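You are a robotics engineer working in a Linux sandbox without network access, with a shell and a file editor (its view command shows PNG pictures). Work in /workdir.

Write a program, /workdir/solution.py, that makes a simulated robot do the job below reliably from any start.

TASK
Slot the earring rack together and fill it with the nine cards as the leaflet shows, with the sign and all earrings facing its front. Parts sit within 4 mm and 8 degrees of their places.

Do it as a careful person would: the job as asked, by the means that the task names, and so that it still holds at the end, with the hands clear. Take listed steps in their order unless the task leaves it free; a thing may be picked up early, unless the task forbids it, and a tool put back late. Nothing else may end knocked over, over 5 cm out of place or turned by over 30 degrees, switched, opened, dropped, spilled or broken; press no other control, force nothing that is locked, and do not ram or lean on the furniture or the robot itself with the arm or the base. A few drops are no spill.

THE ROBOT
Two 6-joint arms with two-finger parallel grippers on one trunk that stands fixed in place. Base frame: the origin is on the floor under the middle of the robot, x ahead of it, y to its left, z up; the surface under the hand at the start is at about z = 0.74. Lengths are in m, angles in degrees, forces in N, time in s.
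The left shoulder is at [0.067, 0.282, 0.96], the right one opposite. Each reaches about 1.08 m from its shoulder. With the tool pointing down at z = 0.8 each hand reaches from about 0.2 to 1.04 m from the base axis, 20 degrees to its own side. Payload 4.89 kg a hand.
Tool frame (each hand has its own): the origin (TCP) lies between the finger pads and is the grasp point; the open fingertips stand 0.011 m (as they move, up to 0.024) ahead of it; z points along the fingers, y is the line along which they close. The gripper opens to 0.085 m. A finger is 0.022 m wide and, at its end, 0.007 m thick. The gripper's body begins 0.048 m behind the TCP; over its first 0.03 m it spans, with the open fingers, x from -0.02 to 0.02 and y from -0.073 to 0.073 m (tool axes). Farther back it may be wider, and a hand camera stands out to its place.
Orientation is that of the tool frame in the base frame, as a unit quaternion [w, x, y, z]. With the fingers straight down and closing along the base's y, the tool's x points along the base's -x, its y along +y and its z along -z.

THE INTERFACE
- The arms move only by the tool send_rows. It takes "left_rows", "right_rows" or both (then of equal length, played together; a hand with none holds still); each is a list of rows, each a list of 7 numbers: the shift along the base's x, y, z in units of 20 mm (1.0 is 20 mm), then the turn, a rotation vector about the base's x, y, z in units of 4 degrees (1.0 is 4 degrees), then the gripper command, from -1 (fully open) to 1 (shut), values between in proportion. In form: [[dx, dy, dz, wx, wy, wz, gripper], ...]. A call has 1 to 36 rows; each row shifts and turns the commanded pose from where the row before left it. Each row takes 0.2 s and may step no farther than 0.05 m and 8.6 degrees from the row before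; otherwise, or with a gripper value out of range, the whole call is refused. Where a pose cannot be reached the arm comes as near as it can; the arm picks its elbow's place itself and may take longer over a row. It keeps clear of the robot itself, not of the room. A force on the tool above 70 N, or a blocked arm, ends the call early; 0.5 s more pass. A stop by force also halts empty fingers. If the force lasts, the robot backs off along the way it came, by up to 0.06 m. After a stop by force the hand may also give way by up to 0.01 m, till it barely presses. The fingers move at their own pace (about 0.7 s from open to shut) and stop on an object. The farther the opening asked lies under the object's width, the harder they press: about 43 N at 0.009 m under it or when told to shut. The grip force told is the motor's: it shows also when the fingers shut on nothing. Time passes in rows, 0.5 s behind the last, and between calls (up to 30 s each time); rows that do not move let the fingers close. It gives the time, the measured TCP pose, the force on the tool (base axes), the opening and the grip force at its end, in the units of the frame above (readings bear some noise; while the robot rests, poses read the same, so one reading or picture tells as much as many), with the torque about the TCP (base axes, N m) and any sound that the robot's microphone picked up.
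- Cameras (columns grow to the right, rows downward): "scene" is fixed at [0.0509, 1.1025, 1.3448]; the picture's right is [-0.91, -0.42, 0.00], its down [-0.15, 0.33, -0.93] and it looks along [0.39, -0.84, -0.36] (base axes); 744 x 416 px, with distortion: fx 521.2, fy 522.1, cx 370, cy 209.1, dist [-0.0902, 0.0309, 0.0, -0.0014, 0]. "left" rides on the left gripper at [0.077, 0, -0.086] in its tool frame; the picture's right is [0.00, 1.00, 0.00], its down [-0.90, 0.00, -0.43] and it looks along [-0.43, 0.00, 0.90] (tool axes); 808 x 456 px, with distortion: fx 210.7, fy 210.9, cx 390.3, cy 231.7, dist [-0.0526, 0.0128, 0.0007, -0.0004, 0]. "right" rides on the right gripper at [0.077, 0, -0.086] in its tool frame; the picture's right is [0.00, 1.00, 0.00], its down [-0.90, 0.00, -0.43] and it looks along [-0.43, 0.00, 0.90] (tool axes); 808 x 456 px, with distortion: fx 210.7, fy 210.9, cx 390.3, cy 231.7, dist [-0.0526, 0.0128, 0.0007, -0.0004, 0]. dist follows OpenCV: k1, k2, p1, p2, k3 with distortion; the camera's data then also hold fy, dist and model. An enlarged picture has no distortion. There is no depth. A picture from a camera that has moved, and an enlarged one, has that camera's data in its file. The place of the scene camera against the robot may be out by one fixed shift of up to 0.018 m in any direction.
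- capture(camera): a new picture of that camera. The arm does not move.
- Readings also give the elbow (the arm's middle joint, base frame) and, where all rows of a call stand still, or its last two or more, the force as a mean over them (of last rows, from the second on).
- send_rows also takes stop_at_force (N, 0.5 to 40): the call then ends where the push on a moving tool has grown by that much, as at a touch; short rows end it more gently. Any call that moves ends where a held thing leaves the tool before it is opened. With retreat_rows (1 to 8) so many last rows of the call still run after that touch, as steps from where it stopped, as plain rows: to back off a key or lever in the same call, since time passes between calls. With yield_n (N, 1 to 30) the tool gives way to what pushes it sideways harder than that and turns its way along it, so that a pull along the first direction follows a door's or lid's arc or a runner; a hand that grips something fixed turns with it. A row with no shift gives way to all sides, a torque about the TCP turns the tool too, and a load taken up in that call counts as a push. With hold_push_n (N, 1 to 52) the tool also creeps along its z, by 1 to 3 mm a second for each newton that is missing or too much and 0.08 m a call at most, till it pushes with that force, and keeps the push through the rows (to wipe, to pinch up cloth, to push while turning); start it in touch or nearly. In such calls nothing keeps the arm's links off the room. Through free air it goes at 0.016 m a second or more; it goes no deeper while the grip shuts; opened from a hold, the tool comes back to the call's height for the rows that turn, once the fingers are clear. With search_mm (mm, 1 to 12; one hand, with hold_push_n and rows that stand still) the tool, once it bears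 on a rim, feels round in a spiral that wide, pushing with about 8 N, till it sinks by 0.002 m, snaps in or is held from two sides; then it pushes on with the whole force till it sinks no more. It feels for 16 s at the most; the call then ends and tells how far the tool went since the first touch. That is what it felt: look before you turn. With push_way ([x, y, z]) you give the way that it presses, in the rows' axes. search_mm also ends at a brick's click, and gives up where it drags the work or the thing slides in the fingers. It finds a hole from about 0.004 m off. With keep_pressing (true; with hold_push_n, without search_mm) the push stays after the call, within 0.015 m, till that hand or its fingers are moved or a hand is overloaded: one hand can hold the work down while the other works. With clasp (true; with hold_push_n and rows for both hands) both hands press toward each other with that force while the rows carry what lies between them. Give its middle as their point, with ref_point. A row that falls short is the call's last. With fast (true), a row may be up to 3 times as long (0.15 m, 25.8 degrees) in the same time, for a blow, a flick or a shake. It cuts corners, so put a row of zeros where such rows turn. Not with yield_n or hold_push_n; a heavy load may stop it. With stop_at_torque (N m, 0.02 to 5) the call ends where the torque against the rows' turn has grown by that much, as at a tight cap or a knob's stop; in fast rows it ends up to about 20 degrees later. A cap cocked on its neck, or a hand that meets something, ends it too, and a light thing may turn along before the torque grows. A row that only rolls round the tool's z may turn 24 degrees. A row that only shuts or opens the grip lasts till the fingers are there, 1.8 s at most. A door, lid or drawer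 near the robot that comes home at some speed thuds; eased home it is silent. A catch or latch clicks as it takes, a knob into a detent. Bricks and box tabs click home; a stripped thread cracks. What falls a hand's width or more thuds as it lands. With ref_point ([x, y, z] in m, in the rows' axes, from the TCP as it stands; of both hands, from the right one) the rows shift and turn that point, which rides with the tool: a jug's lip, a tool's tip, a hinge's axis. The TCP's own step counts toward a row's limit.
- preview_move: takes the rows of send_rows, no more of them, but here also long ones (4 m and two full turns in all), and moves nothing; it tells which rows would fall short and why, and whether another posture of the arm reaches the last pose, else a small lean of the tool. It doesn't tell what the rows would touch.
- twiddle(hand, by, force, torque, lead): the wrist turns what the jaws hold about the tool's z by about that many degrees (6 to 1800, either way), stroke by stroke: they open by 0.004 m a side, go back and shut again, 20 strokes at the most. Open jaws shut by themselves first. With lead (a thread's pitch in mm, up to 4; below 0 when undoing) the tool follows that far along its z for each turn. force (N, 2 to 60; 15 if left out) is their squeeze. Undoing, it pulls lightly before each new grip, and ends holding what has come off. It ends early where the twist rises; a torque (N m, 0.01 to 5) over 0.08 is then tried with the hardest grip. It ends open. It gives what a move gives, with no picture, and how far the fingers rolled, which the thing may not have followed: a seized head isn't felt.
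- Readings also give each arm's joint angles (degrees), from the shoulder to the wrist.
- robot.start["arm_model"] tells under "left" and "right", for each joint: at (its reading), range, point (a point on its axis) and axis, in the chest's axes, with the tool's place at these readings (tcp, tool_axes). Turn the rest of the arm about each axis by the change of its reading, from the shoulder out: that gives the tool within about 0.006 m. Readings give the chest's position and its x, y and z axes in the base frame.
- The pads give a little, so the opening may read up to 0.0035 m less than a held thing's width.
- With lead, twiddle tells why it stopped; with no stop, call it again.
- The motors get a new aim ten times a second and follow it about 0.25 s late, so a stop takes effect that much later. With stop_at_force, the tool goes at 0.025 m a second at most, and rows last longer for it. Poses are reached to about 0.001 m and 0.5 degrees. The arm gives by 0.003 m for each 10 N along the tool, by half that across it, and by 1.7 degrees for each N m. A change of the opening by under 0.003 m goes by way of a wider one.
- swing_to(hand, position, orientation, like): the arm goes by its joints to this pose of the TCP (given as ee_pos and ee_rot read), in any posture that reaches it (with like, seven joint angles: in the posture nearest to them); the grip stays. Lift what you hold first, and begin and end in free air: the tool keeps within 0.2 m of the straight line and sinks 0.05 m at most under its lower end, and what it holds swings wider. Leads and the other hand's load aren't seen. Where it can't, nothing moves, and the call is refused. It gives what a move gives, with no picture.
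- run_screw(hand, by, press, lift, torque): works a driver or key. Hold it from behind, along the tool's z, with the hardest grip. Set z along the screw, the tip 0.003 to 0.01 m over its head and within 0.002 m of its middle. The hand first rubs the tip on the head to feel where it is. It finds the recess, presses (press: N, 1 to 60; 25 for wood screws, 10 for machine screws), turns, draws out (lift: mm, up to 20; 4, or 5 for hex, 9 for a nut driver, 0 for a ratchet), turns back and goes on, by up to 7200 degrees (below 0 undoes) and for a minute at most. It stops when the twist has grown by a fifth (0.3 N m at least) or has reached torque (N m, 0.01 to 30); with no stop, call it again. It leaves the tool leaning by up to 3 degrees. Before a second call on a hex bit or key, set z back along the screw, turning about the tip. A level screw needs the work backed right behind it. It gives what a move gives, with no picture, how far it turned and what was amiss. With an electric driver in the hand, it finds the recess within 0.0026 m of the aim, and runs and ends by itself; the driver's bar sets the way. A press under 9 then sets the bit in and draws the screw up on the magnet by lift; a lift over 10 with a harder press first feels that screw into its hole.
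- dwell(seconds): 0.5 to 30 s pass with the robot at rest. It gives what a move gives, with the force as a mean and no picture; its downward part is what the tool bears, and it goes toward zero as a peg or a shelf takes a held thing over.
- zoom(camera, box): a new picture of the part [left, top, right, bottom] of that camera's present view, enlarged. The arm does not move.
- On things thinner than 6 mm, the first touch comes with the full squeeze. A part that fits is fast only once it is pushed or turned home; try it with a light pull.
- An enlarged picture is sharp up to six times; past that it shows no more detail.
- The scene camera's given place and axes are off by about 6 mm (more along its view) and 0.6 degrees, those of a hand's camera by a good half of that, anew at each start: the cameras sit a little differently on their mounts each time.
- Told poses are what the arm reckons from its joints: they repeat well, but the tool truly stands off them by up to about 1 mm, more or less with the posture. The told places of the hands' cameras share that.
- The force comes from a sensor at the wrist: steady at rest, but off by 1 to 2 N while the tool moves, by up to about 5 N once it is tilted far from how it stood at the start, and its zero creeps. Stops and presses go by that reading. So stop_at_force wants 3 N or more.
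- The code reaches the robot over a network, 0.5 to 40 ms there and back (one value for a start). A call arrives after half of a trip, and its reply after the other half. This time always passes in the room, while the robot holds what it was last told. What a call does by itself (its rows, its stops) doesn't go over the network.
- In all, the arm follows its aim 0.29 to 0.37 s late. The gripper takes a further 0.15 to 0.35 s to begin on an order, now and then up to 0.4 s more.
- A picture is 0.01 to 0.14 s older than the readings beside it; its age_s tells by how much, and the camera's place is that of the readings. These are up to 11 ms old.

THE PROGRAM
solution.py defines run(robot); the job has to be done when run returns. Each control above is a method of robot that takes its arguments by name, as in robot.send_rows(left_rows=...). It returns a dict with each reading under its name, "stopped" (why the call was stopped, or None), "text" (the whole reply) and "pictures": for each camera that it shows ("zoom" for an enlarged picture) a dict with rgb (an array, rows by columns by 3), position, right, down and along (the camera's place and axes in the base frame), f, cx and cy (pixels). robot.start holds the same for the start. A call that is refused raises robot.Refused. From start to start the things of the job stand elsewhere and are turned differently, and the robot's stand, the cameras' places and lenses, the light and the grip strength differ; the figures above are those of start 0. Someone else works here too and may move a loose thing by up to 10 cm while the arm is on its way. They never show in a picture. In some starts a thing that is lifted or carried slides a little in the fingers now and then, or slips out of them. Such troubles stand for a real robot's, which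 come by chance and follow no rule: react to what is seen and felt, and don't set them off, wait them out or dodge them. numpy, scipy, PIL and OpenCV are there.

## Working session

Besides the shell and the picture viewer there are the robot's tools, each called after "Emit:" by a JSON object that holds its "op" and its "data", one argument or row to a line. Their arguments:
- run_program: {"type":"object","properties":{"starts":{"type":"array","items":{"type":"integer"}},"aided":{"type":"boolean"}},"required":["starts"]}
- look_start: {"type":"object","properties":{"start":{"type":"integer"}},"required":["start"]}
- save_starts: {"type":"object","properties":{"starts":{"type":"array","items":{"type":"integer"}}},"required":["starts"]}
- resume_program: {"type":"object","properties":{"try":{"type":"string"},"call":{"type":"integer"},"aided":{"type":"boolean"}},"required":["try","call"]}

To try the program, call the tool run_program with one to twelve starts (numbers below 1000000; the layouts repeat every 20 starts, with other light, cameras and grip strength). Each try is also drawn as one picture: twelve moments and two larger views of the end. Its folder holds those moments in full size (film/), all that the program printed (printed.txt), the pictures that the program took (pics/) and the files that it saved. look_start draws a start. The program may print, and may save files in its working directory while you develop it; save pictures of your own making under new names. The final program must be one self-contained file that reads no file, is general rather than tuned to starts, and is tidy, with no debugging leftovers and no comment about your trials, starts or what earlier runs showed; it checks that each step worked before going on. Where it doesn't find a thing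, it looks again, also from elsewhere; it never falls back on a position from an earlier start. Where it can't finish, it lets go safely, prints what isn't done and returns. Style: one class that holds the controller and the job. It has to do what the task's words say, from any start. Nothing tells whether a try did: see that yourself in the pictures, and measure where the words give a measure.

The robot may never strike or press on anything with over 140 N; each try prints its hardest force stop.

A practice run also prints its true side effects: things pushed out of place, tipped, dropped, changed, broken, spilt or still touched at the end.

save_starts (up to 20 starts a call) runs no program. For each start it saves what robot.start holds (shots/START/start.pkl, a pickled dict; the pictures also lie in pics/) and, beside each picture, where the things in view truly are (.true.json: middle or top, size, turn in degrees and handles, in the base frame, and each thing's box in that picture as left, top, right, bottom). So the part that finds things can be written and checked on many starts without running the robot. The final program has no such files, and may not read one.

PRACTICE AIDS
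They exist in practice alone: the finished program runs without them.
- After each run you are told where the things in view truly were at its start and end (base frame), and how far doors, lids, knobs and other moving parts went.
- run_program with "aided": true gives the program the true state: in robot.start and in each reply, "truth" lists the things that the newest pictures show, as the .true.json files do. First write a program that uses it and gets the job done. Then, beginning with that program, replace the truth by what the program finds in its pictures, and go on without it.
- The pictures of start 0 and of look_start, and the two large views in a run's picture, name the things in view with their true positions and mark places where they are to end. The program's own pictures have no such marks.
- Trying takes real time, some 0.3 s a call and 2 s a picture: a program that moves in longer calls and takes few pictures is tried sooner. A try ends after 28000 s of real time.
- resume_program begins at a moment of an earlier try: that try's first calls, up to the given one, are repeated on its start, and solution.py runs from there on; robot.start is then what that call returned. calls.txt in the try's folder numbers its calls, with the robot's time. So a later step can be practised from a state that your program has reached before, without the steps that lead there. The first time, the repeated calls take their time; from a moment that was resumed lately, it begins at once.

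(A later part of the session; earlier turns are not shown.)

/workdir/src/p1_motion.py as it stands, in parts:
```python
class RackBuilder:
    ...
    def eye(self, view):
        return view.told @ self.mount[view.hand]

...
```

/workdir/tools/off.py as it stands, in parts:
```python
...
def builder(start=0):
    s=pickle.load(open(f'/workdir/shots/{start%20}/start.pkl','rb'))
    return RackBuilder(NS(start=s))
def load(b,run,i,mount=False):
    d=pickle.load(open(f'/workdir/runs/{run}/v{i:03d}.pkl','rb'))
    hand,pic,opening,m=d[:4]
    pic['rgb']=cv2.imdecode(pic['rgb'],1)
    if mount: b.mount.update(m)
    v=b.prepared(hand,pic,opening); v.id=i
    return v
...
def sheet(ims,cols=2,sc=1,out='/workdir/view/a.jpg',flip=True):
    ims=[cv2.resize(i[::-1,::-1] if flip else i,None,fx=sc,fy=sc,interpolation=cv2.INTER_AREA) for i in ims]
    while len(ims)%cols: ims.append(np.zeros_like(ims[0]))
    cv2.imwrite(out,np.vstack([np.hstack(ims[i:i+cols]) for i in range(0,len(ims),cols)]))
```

```bash
cd /workdir; cat src/p1_motion.py; cat src/dbg.py
```

```text
class RackBuilder:
    """Drives both arms: finds the parts, carries each to its place and checks that it sits there."""

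    def __init__(self, robot):
        self.robot = robot
        self.now = robot.start
        self.lens = {hand: robot.start["pictures"][hand] for hand in SIDE}
        self.bias = {hand: np.zeros(3) for hand in SIDE}
        self.mount = {hand: np.eye(4) for hand in SIDE}
        self.jaws = {hand: OPEN for hand in SIDE}
        for hand in SIDE:
            self.note_camera(hand, self.lens[hand])
        self.aim = {hand: self.tool(hand) for hand in SIDE}

    # ------------------------------------------------------------------ arms

    def tool(self, hand):
        """The measured pose of a hand, on the same footing as the told poses of its camera."""
        w, x, y, z = self.now[hand + "_ee_rot"]
        pose = shift(*(1000 * np.array(self.now[hand + "_ee_pos"]) + self.bias[hand]))
        pose[:3, :3] = Rotation.from_quat([x, y, z, w]).as_matrix()
        return pose

    def opening(self, hand):
        return 1000 * self.now[hand + "_gripper_width"]

    @staticmethod
    def wrist(hand, position, direction):
        """For a tool pointing along direction: how far the arm stretches, and the axis of its second wrist joint."""
        centre = position - 242 * direction - [60, 420 * SIDE[hand], 960]
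        azimuth = np.arctan2(centre[1], centre[0]) + SIDE[hand] * np.arcsin(134 / max(np.hypot(*centre[:2]), 135))
        outward = np.array([np.cos(azimuth), np.sin(azimuth), 0])
        axis = np.cross(direction, [-outward[1], outward[0], 0])
        joint = centre - 100 * unit(axis)
        return np.hypot(joint @ outward, joint[2]), axis

    def roll(self, hand, pose):
        """The angle of the last joint at this pose."""
        axis = self.wrist(hand, pose[:3, 3], pose[:3, 2])[1]
        return np.degrees(np.arctan2(axis @ pose[:3, 1], -axis @ pose[:3, 0]))

    def reaches(self, hand, pose, stretch=803):
        span, axis = self.wrist(hand, pose[:3, 3], pose[:3, 2])
        return 190 < span < stretch and np.linalg.norm(axis) > 0.4 and abs(self.roll(hand, pose)) < 168

    def between(self, hand, start, end, speed):
        """Poses a row apart on a straight way that starts and ends gently and keeps the last joint in range."""
        rolls = self.roll(hand, start), self.roll(hand, end)

        def at(share):
            position = start[:3, 3] + share * (end[:3, 3] - start[:3, 3])
            z = unit(start[:3, 2] + share * (end[:3, 2] - start[:3, 2]))
            x = -unit(self.wrist(hand, position, z)[1])
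            pose = shift(*position)
            pose[:3, :3] = np.c_[x, np.cross(z, x), z]
            return pose @ turn(z=rolls[0] + share * (rolls[1] - rolls[0]))

        coarse = [at(share) for share in np.linspace(0, 1, 13)]
        angle = 12 * max(np.linalg.norm(to_six(inv(a) @ b)[3:]) for a, b in zip(coarse, coarse[1:]))
        count = int(np.ceil(1.5 * max(np.linalg.norm(end[:3, 3] - start[:3, 3]) / speed, angle / 8, 0.1)))
        return [at(share * share * (3 - 2 * share)) for share in np.arange(1, count + 1) / count]

    def play(self, hand, poses, **options):
        """Sends the hand through these poses; tells whether it went all the way."""
        grip = float(np.clip(1 - 2 * self.jaws[hand] / OPEN, -1, 1))
        for first in range(0, len(poses), 36):
            rows = []
            for pose in poses[first:first + 36]:
                last, self.aim[hand] = self.aim[hand], pose
                rows.append([*((pose - last)[:3, 3] / 20).tolist(), *(to_six(pose @ inv(last))[3:] / 4).tolist(), grip])
            self.now = self.robot.send_rows(**{hand + "_rows": rows}, **options)
            if self.now["stopped"]:
                self.aim[hand] = self.tool(hand)
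                return False
        return True

    def move(self, hand, *stations, speed=45.0, rest=2, **options):
        poses = []
        for station in stations:
            poses += self.between(hand, poses[-1] if poses else self.aim[hand], station, speed)
        return self.play(hand, poses + poses[-1:] * rest, **options)

    def set_jaws(self, hand, opening):
        self.jaws[hand] = opening
        self.play(hand, [self.aim[hand]])

    # ------------------------------------------------------------------ cameras

    @staticmethod
    def camera_pose(picture):
        pose = shift(*(1000 * np.asarray(picture["position"])))
        axes = np.c_[picture["right"], picture["down"], picture["along"]]
        pose[:3, :3] = Rotation.from_matrix(axes).as_matrix()
        return pose

    def note_camera(self, hand, picture):
        self.bias[hand] += (self.camera_pose(picture) @ inv(CAMERA) - self.tool(hand))[:3, 3]

    def picture(self, hand, points=None, margin=8):
        """An enlarged picture of the hand's camera that takes in these points, or all that the hand leaves free."""
        lens = self.lens[hand]
        height, width = lens["rgb"].shape[:2]
        low, high = np.array([0.11 * width, 0]), np.array([0.86 * width, 0.75 * height])
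        if points is not None:
            seen = carry(inv(self.tool(hand) @ CAMERA @ self.mount[hand]), points)
            seen[:, 2] = np.maximum(seen[:, 2], 0.3 * np.linalg.norm(seen[:, :2], axis=1) + 1)
            matrix = np.array([[lens["f"], 0, lens["cx"]], [0, lens["fy"], lens["cy"]], [0, 0, 1]])
            pixels = cv2.projectPoints(seen, np.zeros(3), np.zeros(3), matrix, lens["dist"])[0][:, 0]
            low = np.clip(pixels.min(axis=0) - margin, 0, [width - 20, height - 20])
            high = np.clip(pixels.max(axis=0) + margin, low + 20, [width, height])
        size = np.array([width, height]) * max(*((high - low) / [width, height]), 1 / 6)
        low = np.clip((low + high - size) / 2, 0, [width, height] - size)
        zoomed = self.robot.zoom(camera=hand, box=[int(v) for v in (*low, *(low + size))])["pictures"]["zoom"]
        self.note_camera(hand, zoomed)
        return self.prepared(hand, zoomed, self.opening(hand))

    def prepared(self, hand, picture, opening):
        smooth = cv2.GaussianBlur(np.sqrt(picture["rgb"].astype(np.float32) + 8), (0, 0), 0.8)
        slopes = [cv2.Sobel(smooth, cv2.CV_32F, *order, scale=0.125) for order in ((1, 0), (0, 1))]
        told = self.camera_pose(picture)
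        return SimpleNamespace(hand=hand, rgb=picture["rgb"], slopes=slopes, f=picture["f"], opening=opening,
                               centre=np.array([picture["cx"], picture["cy"]]), told=told, tool=told @ inv(CAMERA),
                               grain=max(float(np.median(np.linalg.norm(slopes[0], axis=2))), 0.015))

    def eye(self, view):
        return view.told @ self.mount[view.hand]

    def project(self, view, points):
        """Pixels and depths of points."""
        seen = carry(inv(self.eye(view)), points)
        return view.centre + view.f * seen[..., :2] / np.maximum(seen[..., 2:], 1.0), seen[..., 2]

    @staticmethod
    def gripper_shape(opening):
        half = opening / 2
        tip = 11 + 13 * np.sqrt(max(1 - (opening / OPEN) ** 2, 0))
        boxes = [(-39, -50, -260, 39, 50, -95), (-21, -45, -95, 21, 45, -46)]
        for side in (-1, 1):
            for x, inner, outer, back, front in ((12.5, -0.3, 14, tip - 42, tip + 1.5), (20, -3, 33, -48, tip - 36),
                                                 (20, -12, 64, -95, tip - 55)):
                ys = sorted((side * (half + inner), side * min(half + outer, 76)))
                boxes.append((-x, ys[0], back, x, ys[1], front))
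        return SimpleNamespace(boxes=np.array(boxes, float).reshape(-1, 2, 3))

    def in_sight(self, view, points, screens):
        """Which points lie in the picture with neither the hand nor one of the screens (model, pose) before them."""
        pixels, depths = self.project(view, points)
        clear = (depths > 20) & np.all((pixels > 4) & (pixels < np.array(view.rgb.shape[1::-1]) - 5), axis=1)
        for model, pose in [(self.gripper_shape(view.opening), view.tool), *screens]:
            back = inv(pose)
            eye = carry(back, self.eye(view)[:3, 3])
            rays = (carry(back, points[clear]) - eye)[:, None] + 1e-9
            first, second = (model.boxes[:, 0] + 0.1 - eye) / rays, (model.boxes[:, 1] - 0.1 - eye) / rays
            enter, leave = np.minimum(first, second).max(axis=2), np.maximum(first, second).min(axis=2)
            clear[clear] = ~np.any((enter < leave) & (enter < 1) & (leave > 0), axis=1)
        return clear

    # ------------------------------------------------------------------ fitting models to pictures

    def edge_samples(self, view, model, pose, frame, screens, span):
        """Along the visible edges: the edge strength across each, and how a move of frame shifts it (pixels)."""
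        ends = carry(pose, model.edges[:, :2])
        eye = self.eye(view)[:3, 3]
        facing = np.einsum("ikj,ij->ik", model.edges[:, 2:] @ pose[:3, :3].T, unit(eye - ends.mean(axis=1)))
        ends = ends[facing.max(axis=1) > 0.02]
        ways = ends[:, 1] - ends[:, 0]
        rays = ends.mean(axis=1) - eye
        lengths = view.f * np.linalg.norm(np.cross(ways, unit(rays)), axis=1) / np.linalg.norm(rays, axis=1)
        counts = np.where(lengths < 5, 0, np.clip(np.sqrt(lengths * 0.9), 1, 60)).astype(int)
        edge = np.repeat(np.arange(len(ends)), counts)
        shares = (np.arange(len(edge)) - np.repeat(np.cumsum(counts) - counts, counts) + 1) / (counts[edge] + 1)
        points = ends[edge, 0] + shares[:, None] * ways[edge]
        clear = self.in_sight(view, points, [(model, pose), *screens])
        points, ways = points[clear], unit(ways[edge[clear]])
        if not len(points):
            return np.zeros((0, 2 * span + 1)), np.zeros((0, 6))
        pixels = self.project(view, points)[0]
        along = unit(self.project(view, points + 0.1 * ways)[0] - pixels)
        across = along[:, ::-1] * [-1, 1]
        moves = [*frame[:3, :3].T, *(np.radians(np.cross(axis, points - frame[:3, 3])) for axis in frame[:3, :3].T)]
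        rates = np.stack([np.sum((self.project(view, points + 0.01 * move)[0] - pixels) * across, axis=1) / 0.01
                          for move in moves], axis=1)
        line = pixels[:, None] + np.arange(-span, span + 1)[:, None] * across[:, None]
        slope_u, slope_v = (sum(cv2.remap(slope, (line + k * along[:, None]).astype(np.float32), None, cv2.INTER_LINEAR)
                                for k in (-2, 0, 2)) / 3 for slope in view.slopes)
        normal, tangent = (np.linalg.norm(slope_u * way[:, 0, None, None] + slope_v * way[:, 1, None, None], axis=2)
                           for way in (across, along))
        return np.maximum(normal - 0.7 * tangent, 0) / view.grain, rates

    def sweep(self, views, model, pose, frame, screens, ranges):
        """The move of frame, within these ranges of its six freedoms, that lays the model best on the pictures' edges."""
        free = np.flatnonzero(ranges)
        ranges = np.asarray(ranges, float)[free]
        trials = np.array(list(itertools.product(np.linspace(-1, 1, {1: 61, 2: 41}.get(len(free), 25)), repeat=len(free))))
        scores = np.zeros(len(trials))
        for view in views:
            rates = self.edge_samples(view, model, pose, frame, screens, 1)[1][:, free] * ranges
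            if not len(rates):
                continue
            widest = np.abs(rates).sum(axis=1)
            span = int(min(widest.max(), 250)) + 2
            strength = self.edge_samples(view, model, pose, frame, screens, span)[0]
            blur = max(float(np.median(widest)) / 30, 0.7)
            peak = cv2.dilate(strength, np.ones((1, 2 * int(blur) + 1))) >= cv2.dilate(strength, np.ones((1, 2 * int(blur) + 3)))
            evidence = cv2.dilate(strength / (strength + 5), np.ones((1, 2 * int(blur) + 1))) * peak
            evidence = cv2.GaussianBlur(evidence, (2 * int(3 * blur) + 1, 1), blur).astype(np.float32)
            for chunk in range(0, len(rates), 200):
                places = np.clip(np.rint(rates[chunk:chunk + 200] @ trials.T).astype(int) + span, 0, 2 * span)
                scores += np.take_along_axis(evidence[chunk:chunk + 200], places, axis=1).sum(axis=0)
        best = np.zeros(6)
        best[free] = trials[np.argmax(scores * (1 - 0.01 * np.sum(trials ** 2, axis=1)))] * ranges
        return best

    def fit(self, views, model, pose, spread, search=None, screens=(), frame=None):
        """Fits a model to pictures. Spread and search are in the six freedoms of frame (by default the model's)."""
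        frame = pose if frame is None else frame
        local, moved = inv(frame) @ pose, np.zeros(6)
        if search is not None:
            for share in (1.0, 0.2):
                moved += self.sweep(views, model, frame @ to_pose(moved) @ local, frame @ to_pose(moved), screens,
                                    share * np.array(search))
        prior = 1 / np.square(spread)
        for window in (2.5, 2.0, 1.5, 1.2, 1.0, 1.0):
            now = frame @ to_pose(moved)
            samples = [self.edge_samples(view, model, now @ local, now, screens, 7) for view in views]
            strength, rates = (np.concatenate(column) for column in zip(*samples))
            middle, offsets = strength[:, 1:-1], np.arange(-6, 7)
            peaks = (middle > strength[:, :-2]) & (middle >= strength[:, 2:]) & (middle > 2)
            merit = peaks * middle / (middle + 5) * np.exp(-0.5 * (offsets / (1.5 * window)) ** 2)
            rows, best = np.arange(len(merit)), merit.argmax(axis=1)
            before, top, after = (strength[rows, best + k] for k in range(3))
            gaps = offsets[best] + 0.5 * (after - before) / np.maximum(2 * top - before - after, 1e-6)
            trust = peaks[rows, best] * top / (top + 5)
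            step = np.zeros(6)
            for _ in range(4):
                weights = trust / (1 + ((gaps - rates @ step) / (0.6 * window)) ** 2) ** 2 / 0.7 ** 2
                information = rates.T @ (weights[:, None] * rates)
                step = np.linalg.solve(information + np.diag(prior), rates.T @ (weights * gaps) - prior * moved)
            moved = to_six(to_pose(moved) @ to_pose(step))
        matched = (trust > 0.35) & (np.abs(gaps - rates @ step) < 1.3)
        return SimpleNamespace(pose=frame @ to_pose(moved) @ local, moved=moved, information=information,
                               match=matched.sum() / max(len(matched), 12),
                               doubt=np.sqrt(np.diag(np.linalg.inv(information + np.diag(prior)))))



import pickle as _pk
class Dbg(RackBuilder):
    count = 0
    def prepared(self, hand, picture, opening):
        view = super().prepared(hand, picture, opening)
        self.count += 1
        view.id = self.count
        pic = dict(picture); pic['rgb'] = cv2.imencode('.jpg', picture['rgb'], [1, 97, cv2.IMWRITE_JPEG_SAMPLING_FACTOR, cv2.IMWRITE_JPEG_SAMPLING_FACTOR_444])[1]
        _pk.dump((hand, pic, opening, dict(self.mount)), open(f'v{self.count:03d}.pkl', 'wb'))
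        return view
```

```bash
cd /workdir; cat tools/off.py; cat tools/t_cal.py; cat tools/t_col.py; tail -60 solution.py
```

```text
import glob,pickle,json,sys,re,time
import numpy as np, cv2
src=''.join(open(f).read() for f in sorted(glob.glob('/workdir/src/p*.py')))
exec(compile(src,'core','exec'))
np.set_printoptions(precision=2,suppress=True,linewidth=170)
from types import SimpleNamespace as NS
def builder(start=0):
    s=pickle.load(open(f'/workdir/shots/{start%20}/start.pkl','rb'))
    return RackBuilder(NS(start=s))
def load(b,run,i,mount=False):
    d=pickle.load(open(f'/workdir/runs/{run}/v{i:03d}.pkl','rb'))
    hand,pic,opening,m=d[:4]
    pic['rgb']=cv2.imdecode(pic['rgb'],1)
    if mount: b.mount.update(m)
    v=b.prepared(hand,pic,opening); v.id=i
    return v
def truth(i,name):
    T={}
    for c in ('scene','left','right'):
        for t in json.load(open(f'/workdir/shots/{i%20}/pics/000_{c}.true.json'))['things']:
            T[(t['name'],tuple(t['centre']))]=t
    out=[]
    for t in T.values():
        if name in t['name']:
            z=746 if 'base' in name else t['foot_top_z'][0]*1000
            out.append(shift(t['centre'][0]*1000,t['centre'][1]*1000,z)@turn(z=t['yaw']))
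    return out
def draw(b,v,items,im=None,screens=(),step=2.0):
    im=v.rgb[:,:,::-1].copy() if im is None else im
    for k,(model,pose) in enumerate(items):
        ends=carry(pose,model.edges[:,:2]); eye=b.eye(v)[:3,3]
        facing=np.einsum("ikj,ij->ik", model.edges[:, 2:] @ pose[:3, :3].T, unit(eye - ends.mean(axis=1)))
        P=np.concatenate([np.linspace(a,c,max(3,int(np.linalg.norm(a-c)/step))) for a,c in ends[facing.max(1)>0.02]])
        P=P[b.in_sight(v,P,[*items,*screens])]
        for u in b.project(v,P)[0]:
            cv2.circle(im,(int(u[0]*16),int(u[1]*16)),10,[(0,0,255),(0,255,0),(255,0,255),(0,255,255)][k%4],-1,cv2.LINE_AA,4)
    return im
def sheet(ims,cols=2,sc=1,out='/workdir/view/a.jpg',flip=True):
    ims=[cv2.resize(i[::-1,::-1] if flip else i,None,fx=sc,fy=sc,interpolation=cv2.INTER_AREA) for i in ims]
    while len(ims)%cols: ims.append(np.zeros_like(ims[0]))
    cv2.imwrite(out,np.vstack([np.hstack(ims[i:i+cols]) for i in range(0,len(ims),cols)]))
from off import *
from scipy.optimize import least_squares
def solve(obs,B0,kin=(0.5,0.5,0.5,0.04,0.04,0.04)):
    def res(x):
        M=to_pose(x[:6]); B=B0@shift(*x[6:9])@turn(z=x[9]); r=[x[:3]/3,x[3:6]/0.35,[x[8]/1.5]]
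        for told,seen,W in obs:
            r.append(W@to_six(inv(told@M@seen)@B))
        return np.concatenate(r)
    s=least_squares(res,np.zeros(10))
    M=to_pose(s.x[:6]); B=B0@shift(*s.x[6:9])@turn(z=s.x[9])
    return s.x,[to_six(inv(B)@told@M@seen) for told,seen,W in obs],np.sqrt(np.diag(np.linalg.inv(s.jac.T@s.jac)))
ims=[]
for st in (0,3,7,10,14,18):
    b=builder(st); run=f'006_start{st}'; B0=truth(st,'base')[0]
    n=len(glob.glob(f'/workdir/runs/{run}/v*.pkl'))
    V=[load(b,run,i) for i in range(1,n+1)]
    for h in SIDE:
        obs=[]
        for v in [v for v in V if v.hand==h][3:]:
            t=time.time()
            f=b.fit([v],BASE,B0,(8,8,8,1,1,3),(9,9,7,0,0,0))
            f=b.fit([v],BASE,f.pose,(8,8,8,1,1,3),(1.5,1.5,0,0,0,1.5))
            C=np.linalg.inv(f.information)*4+np.diag([.4,.4,.4,.04,.04,.04])**2
            obs.append((v.told,inv(v.told)@f.pose,np.linalg.cholesky(np.linalg.inv(C)).T))
            if st==0 and h=='left': print(h,v.id,to_six(inv(B0)@f.pose),round(f.match,2),f.doubt,round(v.grain,3),round(time.time()-t,2))
            if st==3 and h=='left' and len(ims)<4: ims.append(draw(b,v,[(BASE,f.pose)]))
        x,r,sd=solve(obs,B0)
        print(st,h,x,'rms',np.sqrt(np.mean(np.square(r),0)))
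        if st==0: print(np.array(r),sd)
        x2,r,sd=solve(obs[:3],B0); print('    first3 diff',x2-x)
sheet(ims)
from off import *
ims=[]
for st in (0,3,7,10,14,18):
    b=builder(st); run=f'006_start{st}'
    n=len(glob.glob(f'/workdir/runs/{run}/v*.pkl'))
    V=[load(b,run,i) for i in range(1,n+1)]
    for h in SIDE:
        W=[v for v in V if v.hand==h][:3]
        if st in (7,18): ims+=[v.rgb[:,:,::-1] for v in W]
        for v in W[:2]:
            L=np.log(cv2.GaussianBlur(v.rgb.astype('f4'),(0,0),1)+6)
            F=np.dstack([L[...,0]-L[...,2],L[...,1]-(L[...,0]+L[...,2])/2,L[...,1]])
            def col(P):
                P=P[b.in_sight(v,P,[])]
                if not len(P): return None
                u=b.project(v,P)[0].astype(int); return np.median(F[u[:,1],u[:,0]],0)
            sel=(F[...,0]<np.percentile(F[...,0],40))&(F[...,2]>4)
            t=np.median(F[sel],0)
            s=f'{st} {h[0]} table {t}'
            tray=truth(st,'card'); C=tray[0].copy(); C[:3,3]=np.mean([c[:3,3] for c in tray],0)
            for name,P in (('base',carry(truth(st,'base')[0],grid((-50,0,50),(-40,0,40),(12,)))),('rail',np.concatenate([carry(r,grid((-100,100),(-5,5),(23,))) for r in truth(st,'rail')])),
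                ('pan',np.concatenate([carry(r,grid((0,),(0,30,60),(30,50))) for r in truth(st,'panel')])),('tray',carry(C,grid((-36,36,-105,105),(-20,20),(10,)))),('sign',carry(truth(st,'sign')[0],grid((-80,80,-70,70),(-2,),(25,35))))):
                c=col(P)
                if c is not None: s+=f' {name} {c-t}'
            print(re.sub(' +',' ',s))
sheet(ims,3,0.75)
        frame = pose if frame is None else frame
        local, moved = inv(frame) @ pose, np.zeros(6)
        if search is not None:
            for share in (1.0, 0.2):
                moved += self.sweep(views, model, frame @ to_pose(moved) @ local, frame @ to_pose(moved), screens,
                                    share * np.array(search))
        prior = 1 / np.square(spread)
        for window in (2.5, 2.0, 1.5, 1.2, 1.0, 1.0):
            now = frame @ to_pose(moved)
            samples = [self.edge_samples(view, model, now @ local, now, screens, 7) for view in views]
            strength, rates = (np.concatenate(column) for column in zip(*samples))
            middle, offsets = strength[:, 1:-1], np.arange(-6, 7)
            peaks = (middle > strength[:, :-2]) & (middle >= strength[:, 2:]) & (middle > 2)
            merit = peaks * middle / (middle + 5) * np.exp(-0.5 * (offsets / (1.5 * window)) ** 2)
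            rows, best = np.arange(len(merit)), merit.argmax(axis=1)
            before, top, after = (strength[rows, best + k] for k in range(3))
            gaps = offsets[best] + 0.5 * (after - before) / np.maximum(2 * top - before - after, 1e-6)
            trust = peaks[rows, best] * top / (top + 5)
            step = np.zeros(6)
            for _ in range(4):
                weights = trust / (1 + ((gaps - rates @ step) / (0.6 * window)) ** 2) ** 2 / 0.7 ** 2
                information = rates.T @ (weights[:, None] * rates)
                step = np.linalg.solve(information + np.diag(prior), rates.T @ (weights * gaps) - prior * moved)
            moved = to_six(to_pose(moved) @ to_pose(step))
        matched = (trust > 0.35) & (np.abs(gaps - rates @ step) < 1.3)
        return SimpleNamespace(pose=frame @ to_pose(moved) @ local, moved=moved, information=information,
                               match=matched.sum() / max(len(matched), 12),
                               doubt=np.sqrt(np.diag(np.linalg.inv(information + np.diag(prior)))))



import pickle as _pk
class Dbg(RackBuilder):
    count = 0
    def prepared(self, hand, picture, opening):
        view = super().prepared(hand, picture, opening)
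        self.count += 1
        view.id = self.count
        pic = dict(picture); pic['rgb'] = cv2.imencode('.jpg', picture['rgb'], [1, 97, cv2.IMWRITE_JPEG_SAMPLING_FACTOR, cv2.IMWRITE_JPEG_SAMPLING_FACTOR_444])[1]
        _pk.dump((hand, pic, opening, dict(self.mount)), open(f'v{self.count:03d}.pkl', 'wb'))
        return view
def hand_pose(x,y,z,yaw=0,tilt=0): return shift(x,y,z)@turn(z=yaw)@turn(y=-tilt)@DOWN
def run(robot):
    b=Dbg(robot)
    base=[t for t in robot.start['truth'] if 'base' in t['name']][0]
    B=shift(base['centre'][0]*1000,base['centre'][1]*1000,746)@turn(z=base['yaw'])
    for h,s in SIDE.items():
        b.move(h,hand_pose(380,400*s,1080))
    for h,s in SIDE.items():
        for T in (hand_pose(520,(200 if s>0 else -300),1080),hand_pose(770,(200 if s>0 else -300),1080,0,5),hand_pose(650,100*s,1080,90*s,0)):
            b.move(h,T); v=b.picture(h); print(h,v.id,np.round(to_six(inv(T)@v.tool),2))
        if CAL:
          for yaw,tilt in ((0,0),(90,0),(-90,0),(0,-25),(90,-25),(-90,-25),(0,25),(-60*s,20),(170,-10)):
            R=hand_pose(0,0,0,yaw,tilt); cam=R@CAMERA
            d=(1075-758)/-cam[2,2] if tilt<=0 else 430
            T=shift(*(B[:3,3]+[0,0,12]-d*cam[:3,2]-cam[:3,3]))@R
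            if not b.reaches(h,T): print('skip',yaw,tilt); continue
            b.move(h,T); v=b.picture(h,carry(B,grid((-118,118),(-83,83),(12,))),4); print(h,v.id,yaw,tilt,np.round(T[:3,3]),np.round(to_six(inv(T)@v.tool),2),np.round(b.bias[h],2),b.now['stopped'])
        b.move(h,hand_pose(380,400*s,1080))
CAL=True
```

```bash
cd /workdir/tools; python t_col.py | head -8; python - <<'E'
import json
for c in ('scene',):
    for t in json.load(open(f'/workdir/shots/0/pics/000_{c}.true.json'))['things']:
        print({k:v for k,v in t.items() if k!='box'})
E
```

```text
0 l table [-0.19 0.02 4.89] base [ 1.04 0.02 -0.45] rail [0.7 0.07 0.3 ] pan [ 0.74 0.07 -0.34] tray [ 0.22 -0.01 -0.21] sign [ 0.22 0.18 -1.27]
0 l table [-0.19 0.02 4.88] base [ 1. 0.02 -0.31] rail [0.72 0.07 0.38] pan [ 0.71 0.08 -0.14] tray [ 0.21 -0. 0.01] sign [ 0.56 0.11 -0.6 ]
0 r table [-0.12 0.01 4.84] base [ 1.02 0.03 -0.38] rail [0.7 0.07 0.31] pan [ 0.69 0.07 -0.39] tray [ 0.19 -0.01 -0.22] sign [ 0.04 0.23 -1.3 ]
0 r table [-0.12 0.01 4.71] base [ 0.95 0. -0.13] rail [0.71 0.08 0.41] pan [ 0.66 0.07 -0.2 ] tray [ 0.03 -0.02 -0.86] sign [ 0.21 0.14 -1.2 ]
3 l table [-0.22 -0. 5.18] base [ 1.01 0.02 -0.48] rail [0.53 0.09 0.32] pan [ 0.63 0.08 -0.18] tray [ 0.19 -0. -0.16] sign [ 0.21 0.12 -1.17]
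3 l table [-0.23 -0. 5.08] base [ 0.97 0.02 -0.29] rail [0.52 0.1 0.43] pan [0.64 0.07 0.02]
3 r table [-0.2 0. 5.07] base [ 0.98 0.03 -0.33] rail [0.58 0.08 0.38] pan [ 0.65 0.07 -0.53] tray [ 0.15 0. -0.7 ] sign [ 0.07 0.2 -1.27]
3 r table [-0.18 -0. 4.93] base [ 0.9 0.02 -0.05] rail [0.51 0.1 0.56] pan [ 0.62 0.07 -0.3 ] sign [0.52 0.07 0.2 ]
{'name': 'rack base', 'centre': [0.669, -0.023, 0.749], 'size': [0.23, 0.16, 0.018], 'yaw': -114.0, 'tilt': 0, 'foot_top_z': [0.74, 0.758]}
{'name': 'stepped side panel', 'centre': [0.8, 0.275, 0.846], 'size': [0.009, 0.14, 0.2], 'yaw': -100.0, 'tilt': 0, 'foot_top_z': [0.746, 0.946]}
{'name': 'stepped side panel', 'centre': [0.791, 0.221, 0.846], 'size': [0.009, 0.14, 0.2], 'yaw': -100.0, 'tilt': 0, 'foot_top_z': [0.746, 0.946]}
{'name': 'slotted rail', 'centre': [0.442, -0.158, 0.751], 'size': [0.224, 0.022, 0.023], 'yaw': 54.0, 'tilt': 0, 'foot_top_z': [0.74, 0.763]}
{'name': 'black earring card', 'centre': [0.562, 0.263, 0.779], 'size': [0.045, 0.006, 0.064], 'yaw': -93.0, 'tilt': 2, 'foot_top_z': [0.747, 0.811]}
{'name': 'black earring card', 'centre': [0.598, 0.189, 0.779], 'size': [0.045, 0.006, 0.064], 'yaw': -93.0, 'tilt': 2, 'foot_top_z': [0.747, 0.811]}
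{'name': 'black earring card', 'centre': [0.646, 0.331, 0.779], 'size': [0.045, 0.006, 0.064], 'yaw': -93.0, 'tilt': 2, 'foot_top_z': [0.747, 0.811]}
{'name': 'slotted rail', 'centre': [0.608, -0.337, 0.751], 'size': [0.224, 0.022, 0.023], 'yaw': -70.0, 'tilt': 0, 'foot_top_z': [0.74, 0.763]}
{'name': 'white earring card', 'centre': [0.566, 0.335, 0.779], 'size': [0.045, 0.006, 0.064], 'yaw': -93.0, 'tilt': 2, 'foot_top_z': [0.747, 0.811]}
{'name': 'white earring card', 'centre': [0.602, 0.261, 0.779], 'size': [0.045, 0.006, 0.064], 'yaw': -93.0, 'tilt': 2, 'foot_top_z': [0.747, 0.811]}
{'name': 'white earring card', 'centre': [0.638, 0.187, 0.779], 'size': [0.045, 0.006, 0.064], 'yaw': -93.0, 'tilt': 2, 'foot_top_z': [0.747, 0.811]}
{'name': 'slotted rail', 'centre': [0.719, -0.344, 0.751], 'size': [0.224, 0.022, 0.023], 'yaw': -92.0, 'tilt': 0, 'foot_top_z': [0.74, 0.763]}
{'name': 'brown earring card', 'centre': [0.558, 0.191, 0.779], 'size': [0.045, 0.006, 0.064], 'yaw': -93.0, 'tilt': 2, 'foot_top_z': [0.747, 0.811]}
{'name': 'brown earring card', 'centre': [0.606, 0.333, 0.779], 'size': [0.045, 0.006, 0.064], 'yaw': -93.0, 'tilt': 2, 'foot_top_z': [0.747, 0.811]}
{'name': 'brown earring card', 'centre': [0.642, 0.259, 0.779], 'size': [0.045, 0.006, 0.064], 'yaw': -93.0, 'tilt': 2, 'foot_top_z': [0.747, 0.811]}
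{'name': 'green sign', 'centre': [0.808, -0.374, 0.769], 'size': [0.224, 0.004, 0.046], 'yaw': -87.0, 'tilt': 0, 'foot_top_z': [0.746, 0.792]}
```

View /workdir/view/a.jpg

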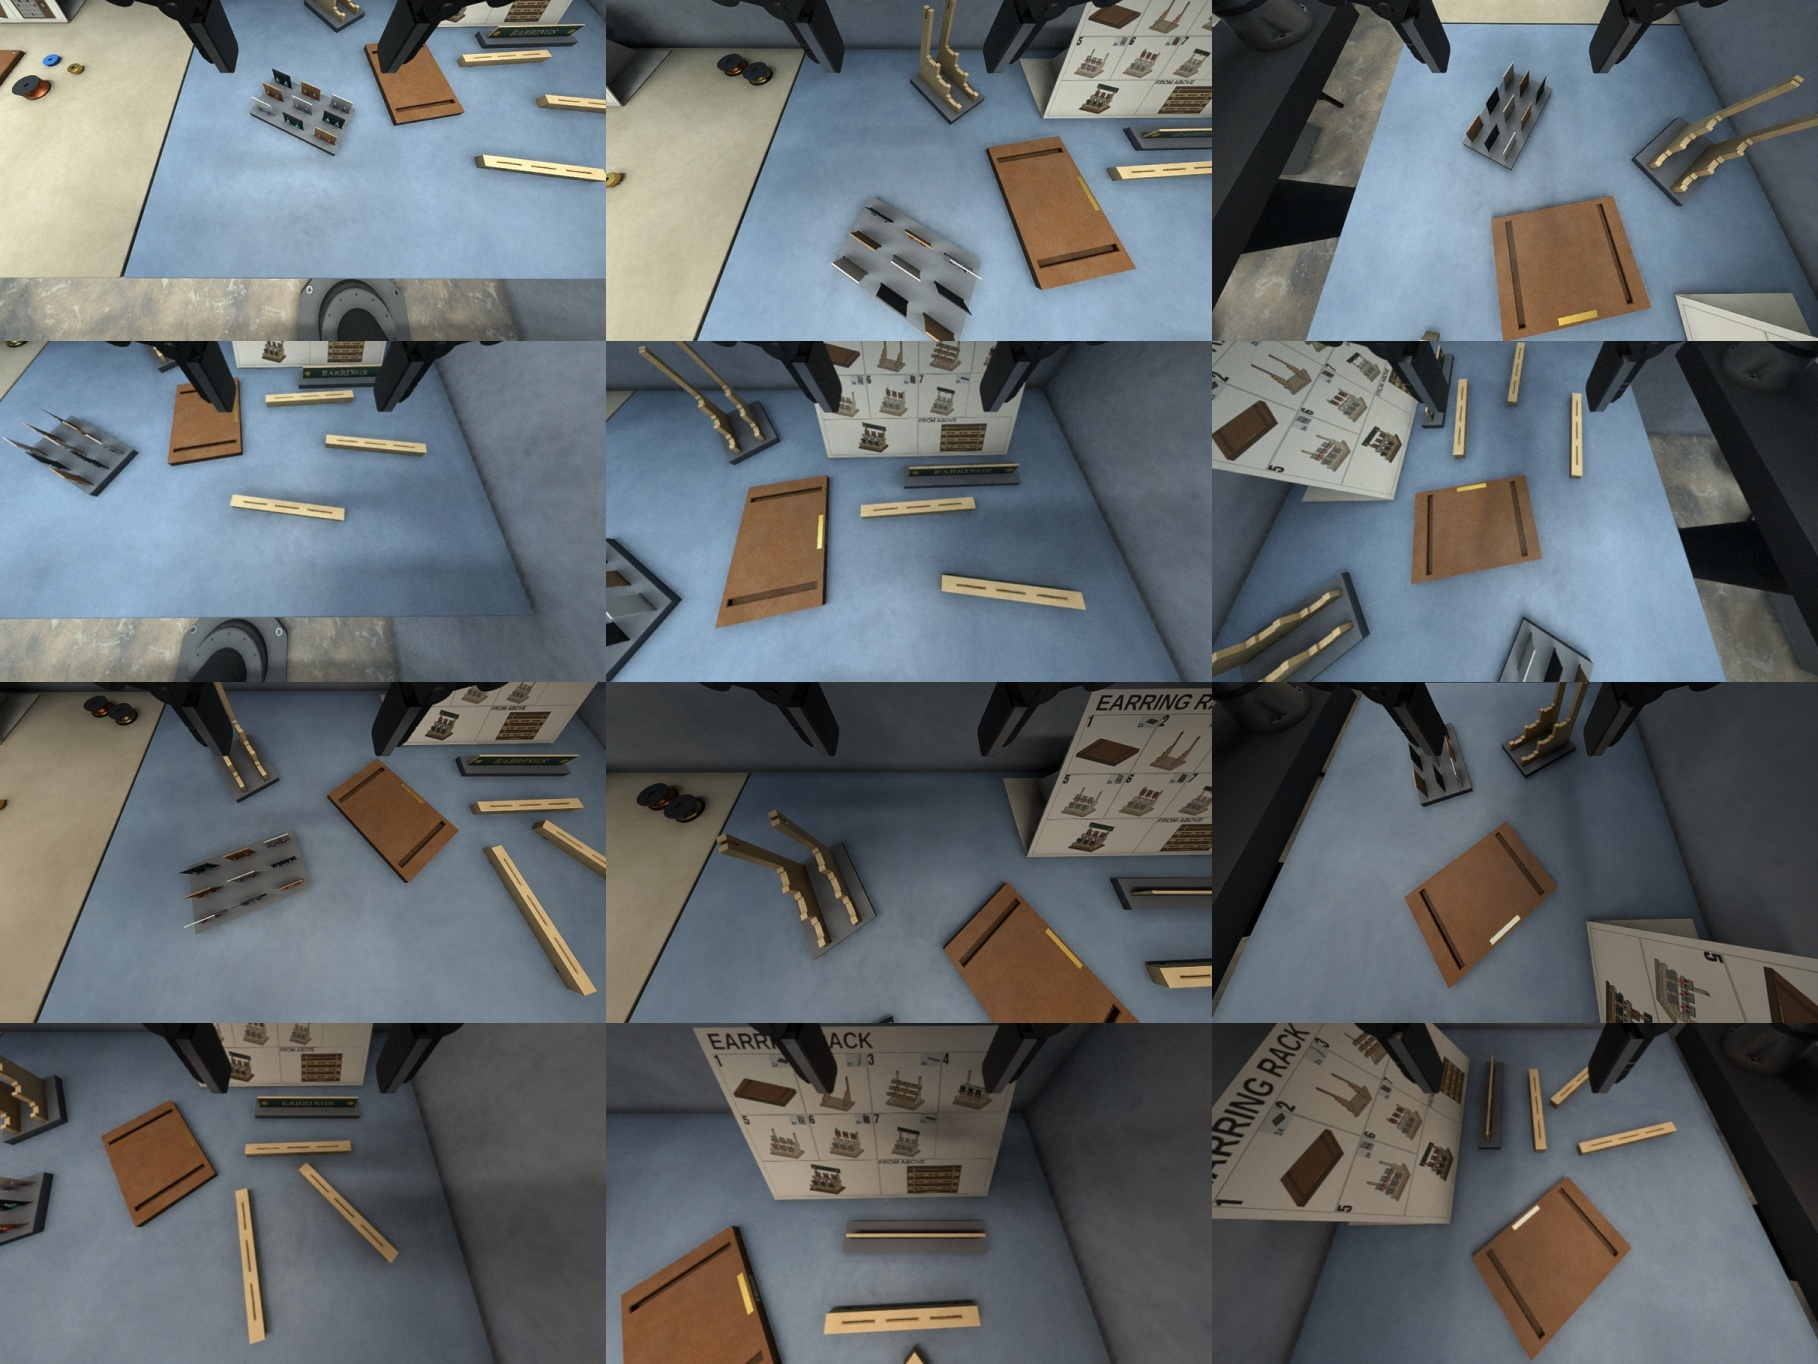

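View /workdir/start0/pics/000_scene.png

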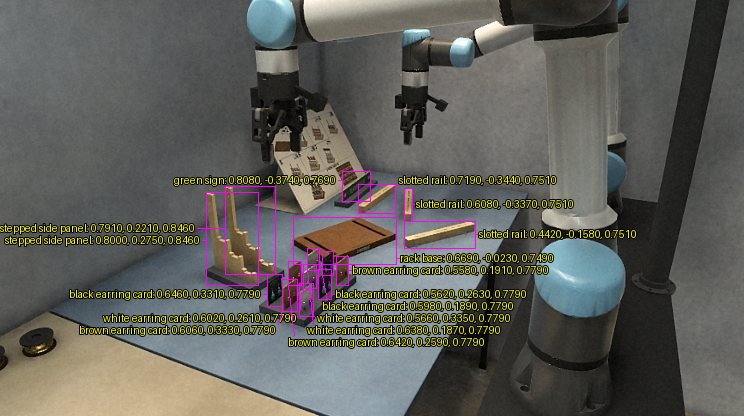

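```bash
cd /workdir/tools; cat > t_leaf.py <<'E'
from off import *
ims=[]
for st in (0,3,10,14):
    b=builder(st); run=f'006_start{st}'
    n=len(glob.glob(f'/workdir/runs/{run}/v*.pkl'))
    V=[load(b,run,i) for i in range(1,n+1)]
    R=[v for v in V if v.hand=='right'][:3]
    for v in R[1:]:
        ims.append(v.rgb[:,:,::-1]); print(st,v.id)
sheet(ims,2,1,flip=False)
E
python t_leaf.py; python -c "
import pickle
s=pickle.load(open('/workdir/shots/0/start.pkl','rb'))
for j in s['arm_model']['left']['joints'] if 'joints' in s['arm_model']['left'] else s['arm_model']['left']: print(j)
print(s.keys())"
```

```text
0 13
0 14
3 14
3 15
10 14
10 15
14 14
14 15
at
range
point
axis
slides
tcp
tool_axes
dict_keys(['stopped', 'text', 'time', 'left_ee_pos', 'left_ee_rot', 'left_ft_force', 'left_wrist_torque', 'left_gripper_width', 'left_grasp_force', 'left_joint angles', 'left_elbow', 'right_ee_pos', 'right_ee_rot', 'right_ft_force', 'right_wrist_torque', 'right_gripper_width', 'right_grasp_force', 'right_joint angles', 'right_elbow', 'chest position', 'chest axes', 'pictures', 'arm_model'])
```

View /workdir/view/a.jpg

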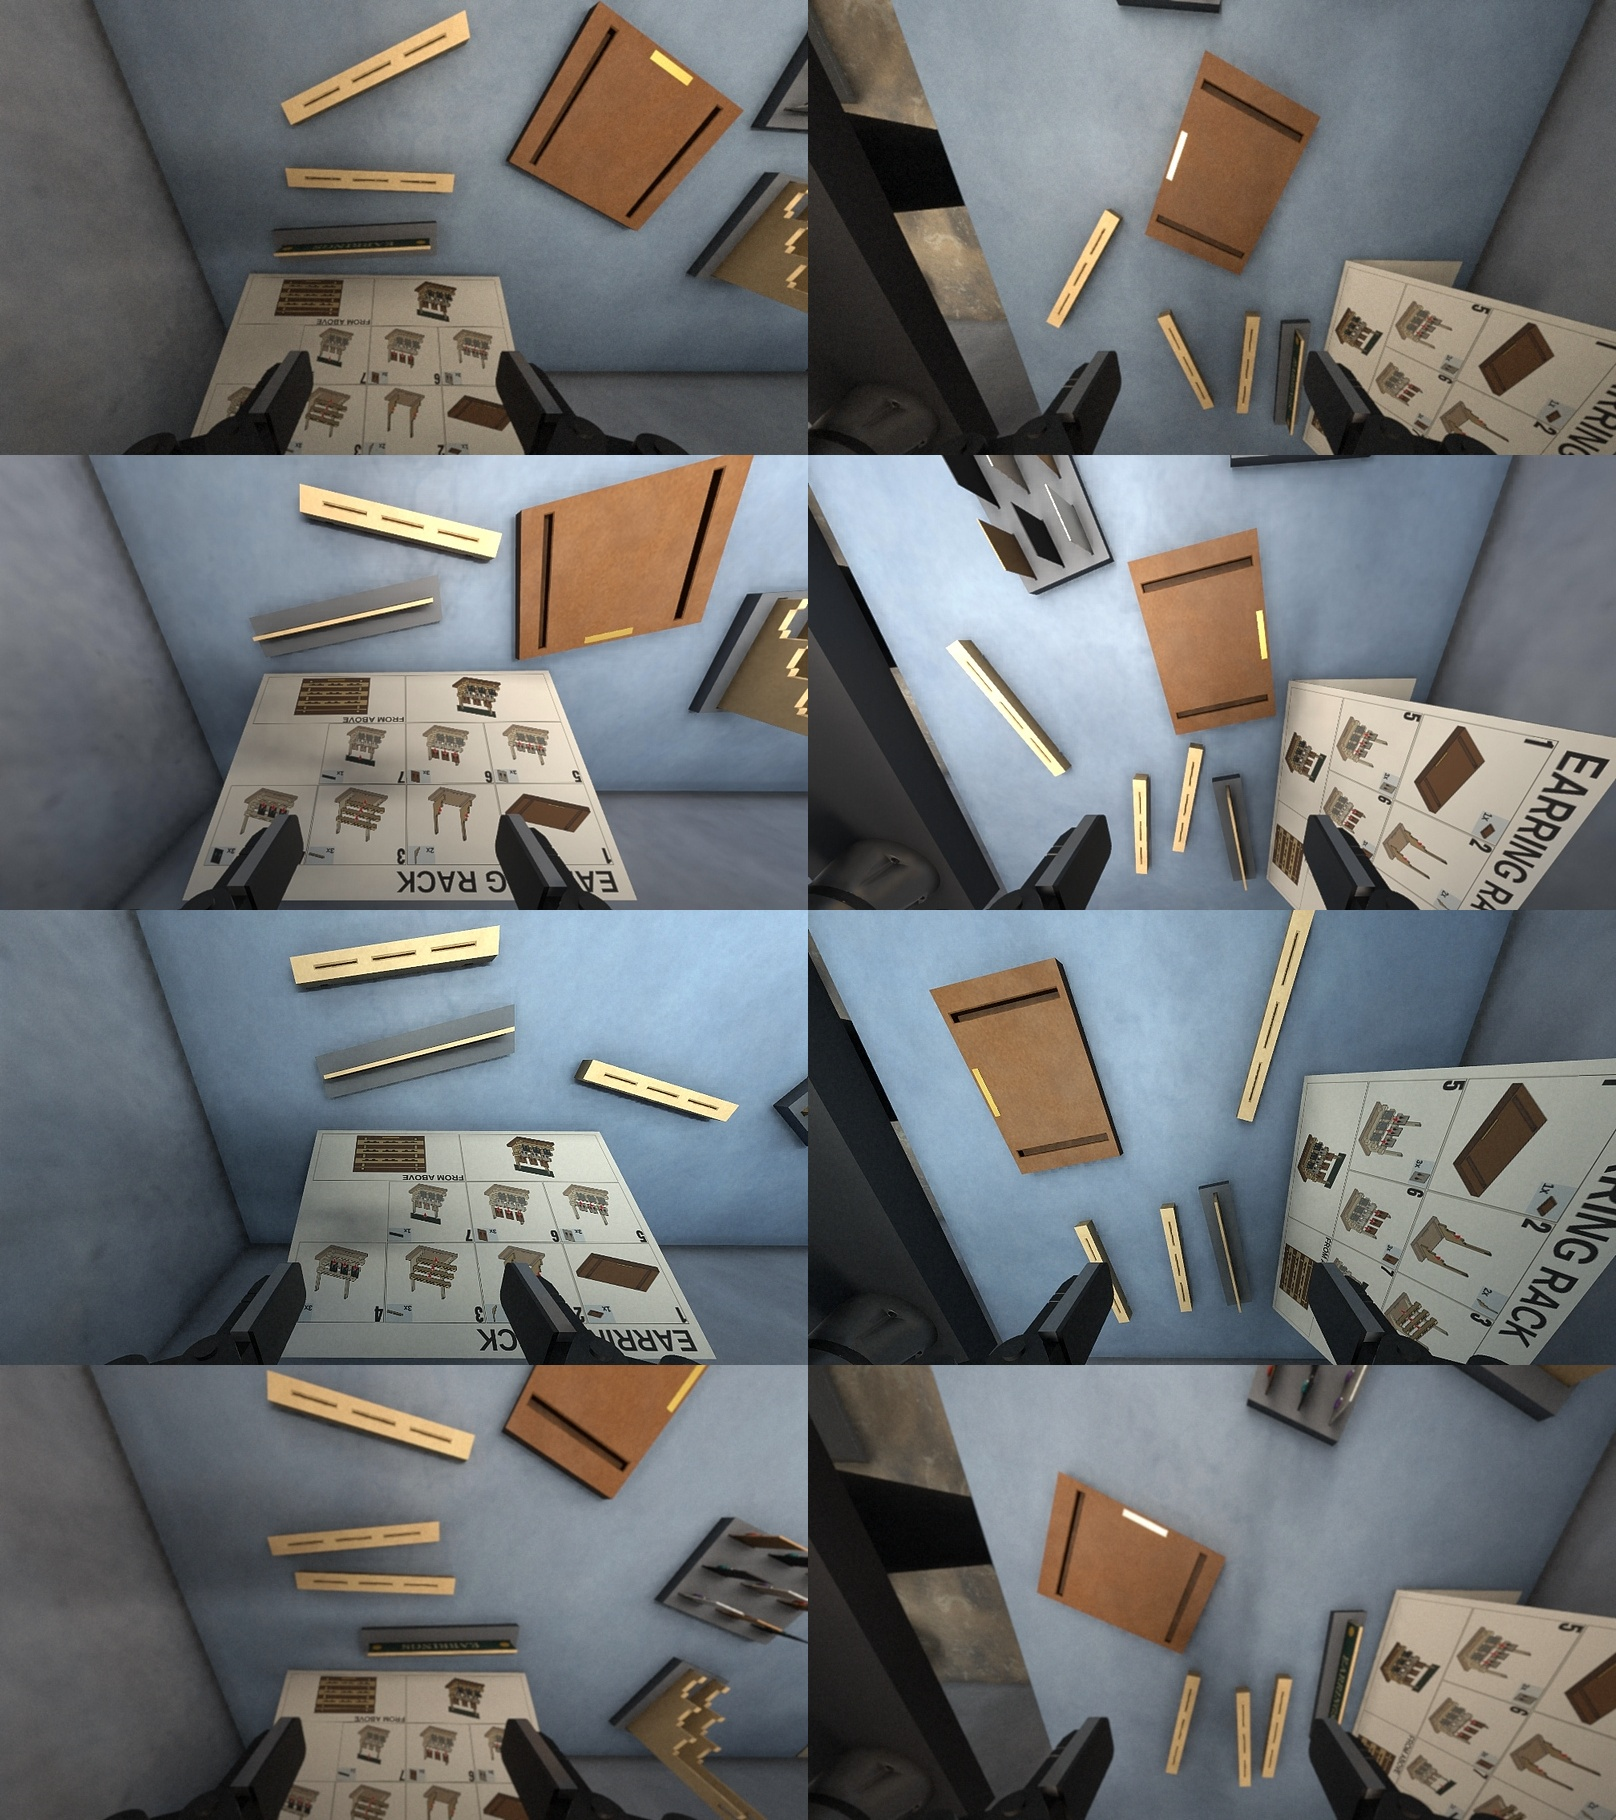

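```bash
cd /workdir/tools; cat > t_leaf.py <<'E'
from off import *
def ray(b,v,u):
    E=b.eye(v); return E[:3,3],E[:3,:3]@np.r_[(np.array(u)-v.centre)/v.f,1]
for st,i,bot,top in ((3,14,[(266,218),(548,216)],[(183,444),(637,445)]),(10,14,[(317,221),(599,222)],[None,(716,448)]),(0,13,[(250,274),(500,277)],[]),(14,14,[(287,305),(526,306)],[])):
    b=builder(st); v=load(b,f'006_start{st}',i); P=[]
    for u in bot:
        o,d=ray(b,v,u); P.append(o+d*(742-o[2])/d[2])
    print(st,P,np.linalg.norm(P[0]-P[1]))
    for u,p in zip(top,P):
        if u is None: continue
        o,d=ray(b,v,u); print('  top',o+d*(p[1]-o[1])/d[1])
s=pickle.load(open('/workdir/shots/0/start.pkl','rb'))
print(s['arm_model']['left']['range'])
E
python t_leaf.py
```

```text
3 [array([ 771.24, -505.53,  742.  ]), array([767.91, -78.92, 742.  ])] 426.6287257146243
  top [ 922.72 -505.53 1007.14]
  top [ 922.8   -78.92 1008.38]
10 [array([ 776.63, -430.53,  742.  ]), array([776.71,  -0.49, 742.  ])] 430.0430312253254
  top [ 927.99   -0.49 1007.24]
0 [array([ 864.14, -557.05,  742.  ]), array([ 870.27, -133.05,  742.  ])] 424.04304537700364
14 [array([ 924.49, -507.62,  742.  ]), array([925.37, -76.11, 742.  ])] 431.5107023094604
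[[-170.0, 170.0], [-95.0, 112.0], [0.0, 0.0], [2.0, 164.0], [-66.0, 273.0], [-170.0, 170.0], [-175.0, 175.0]]
```

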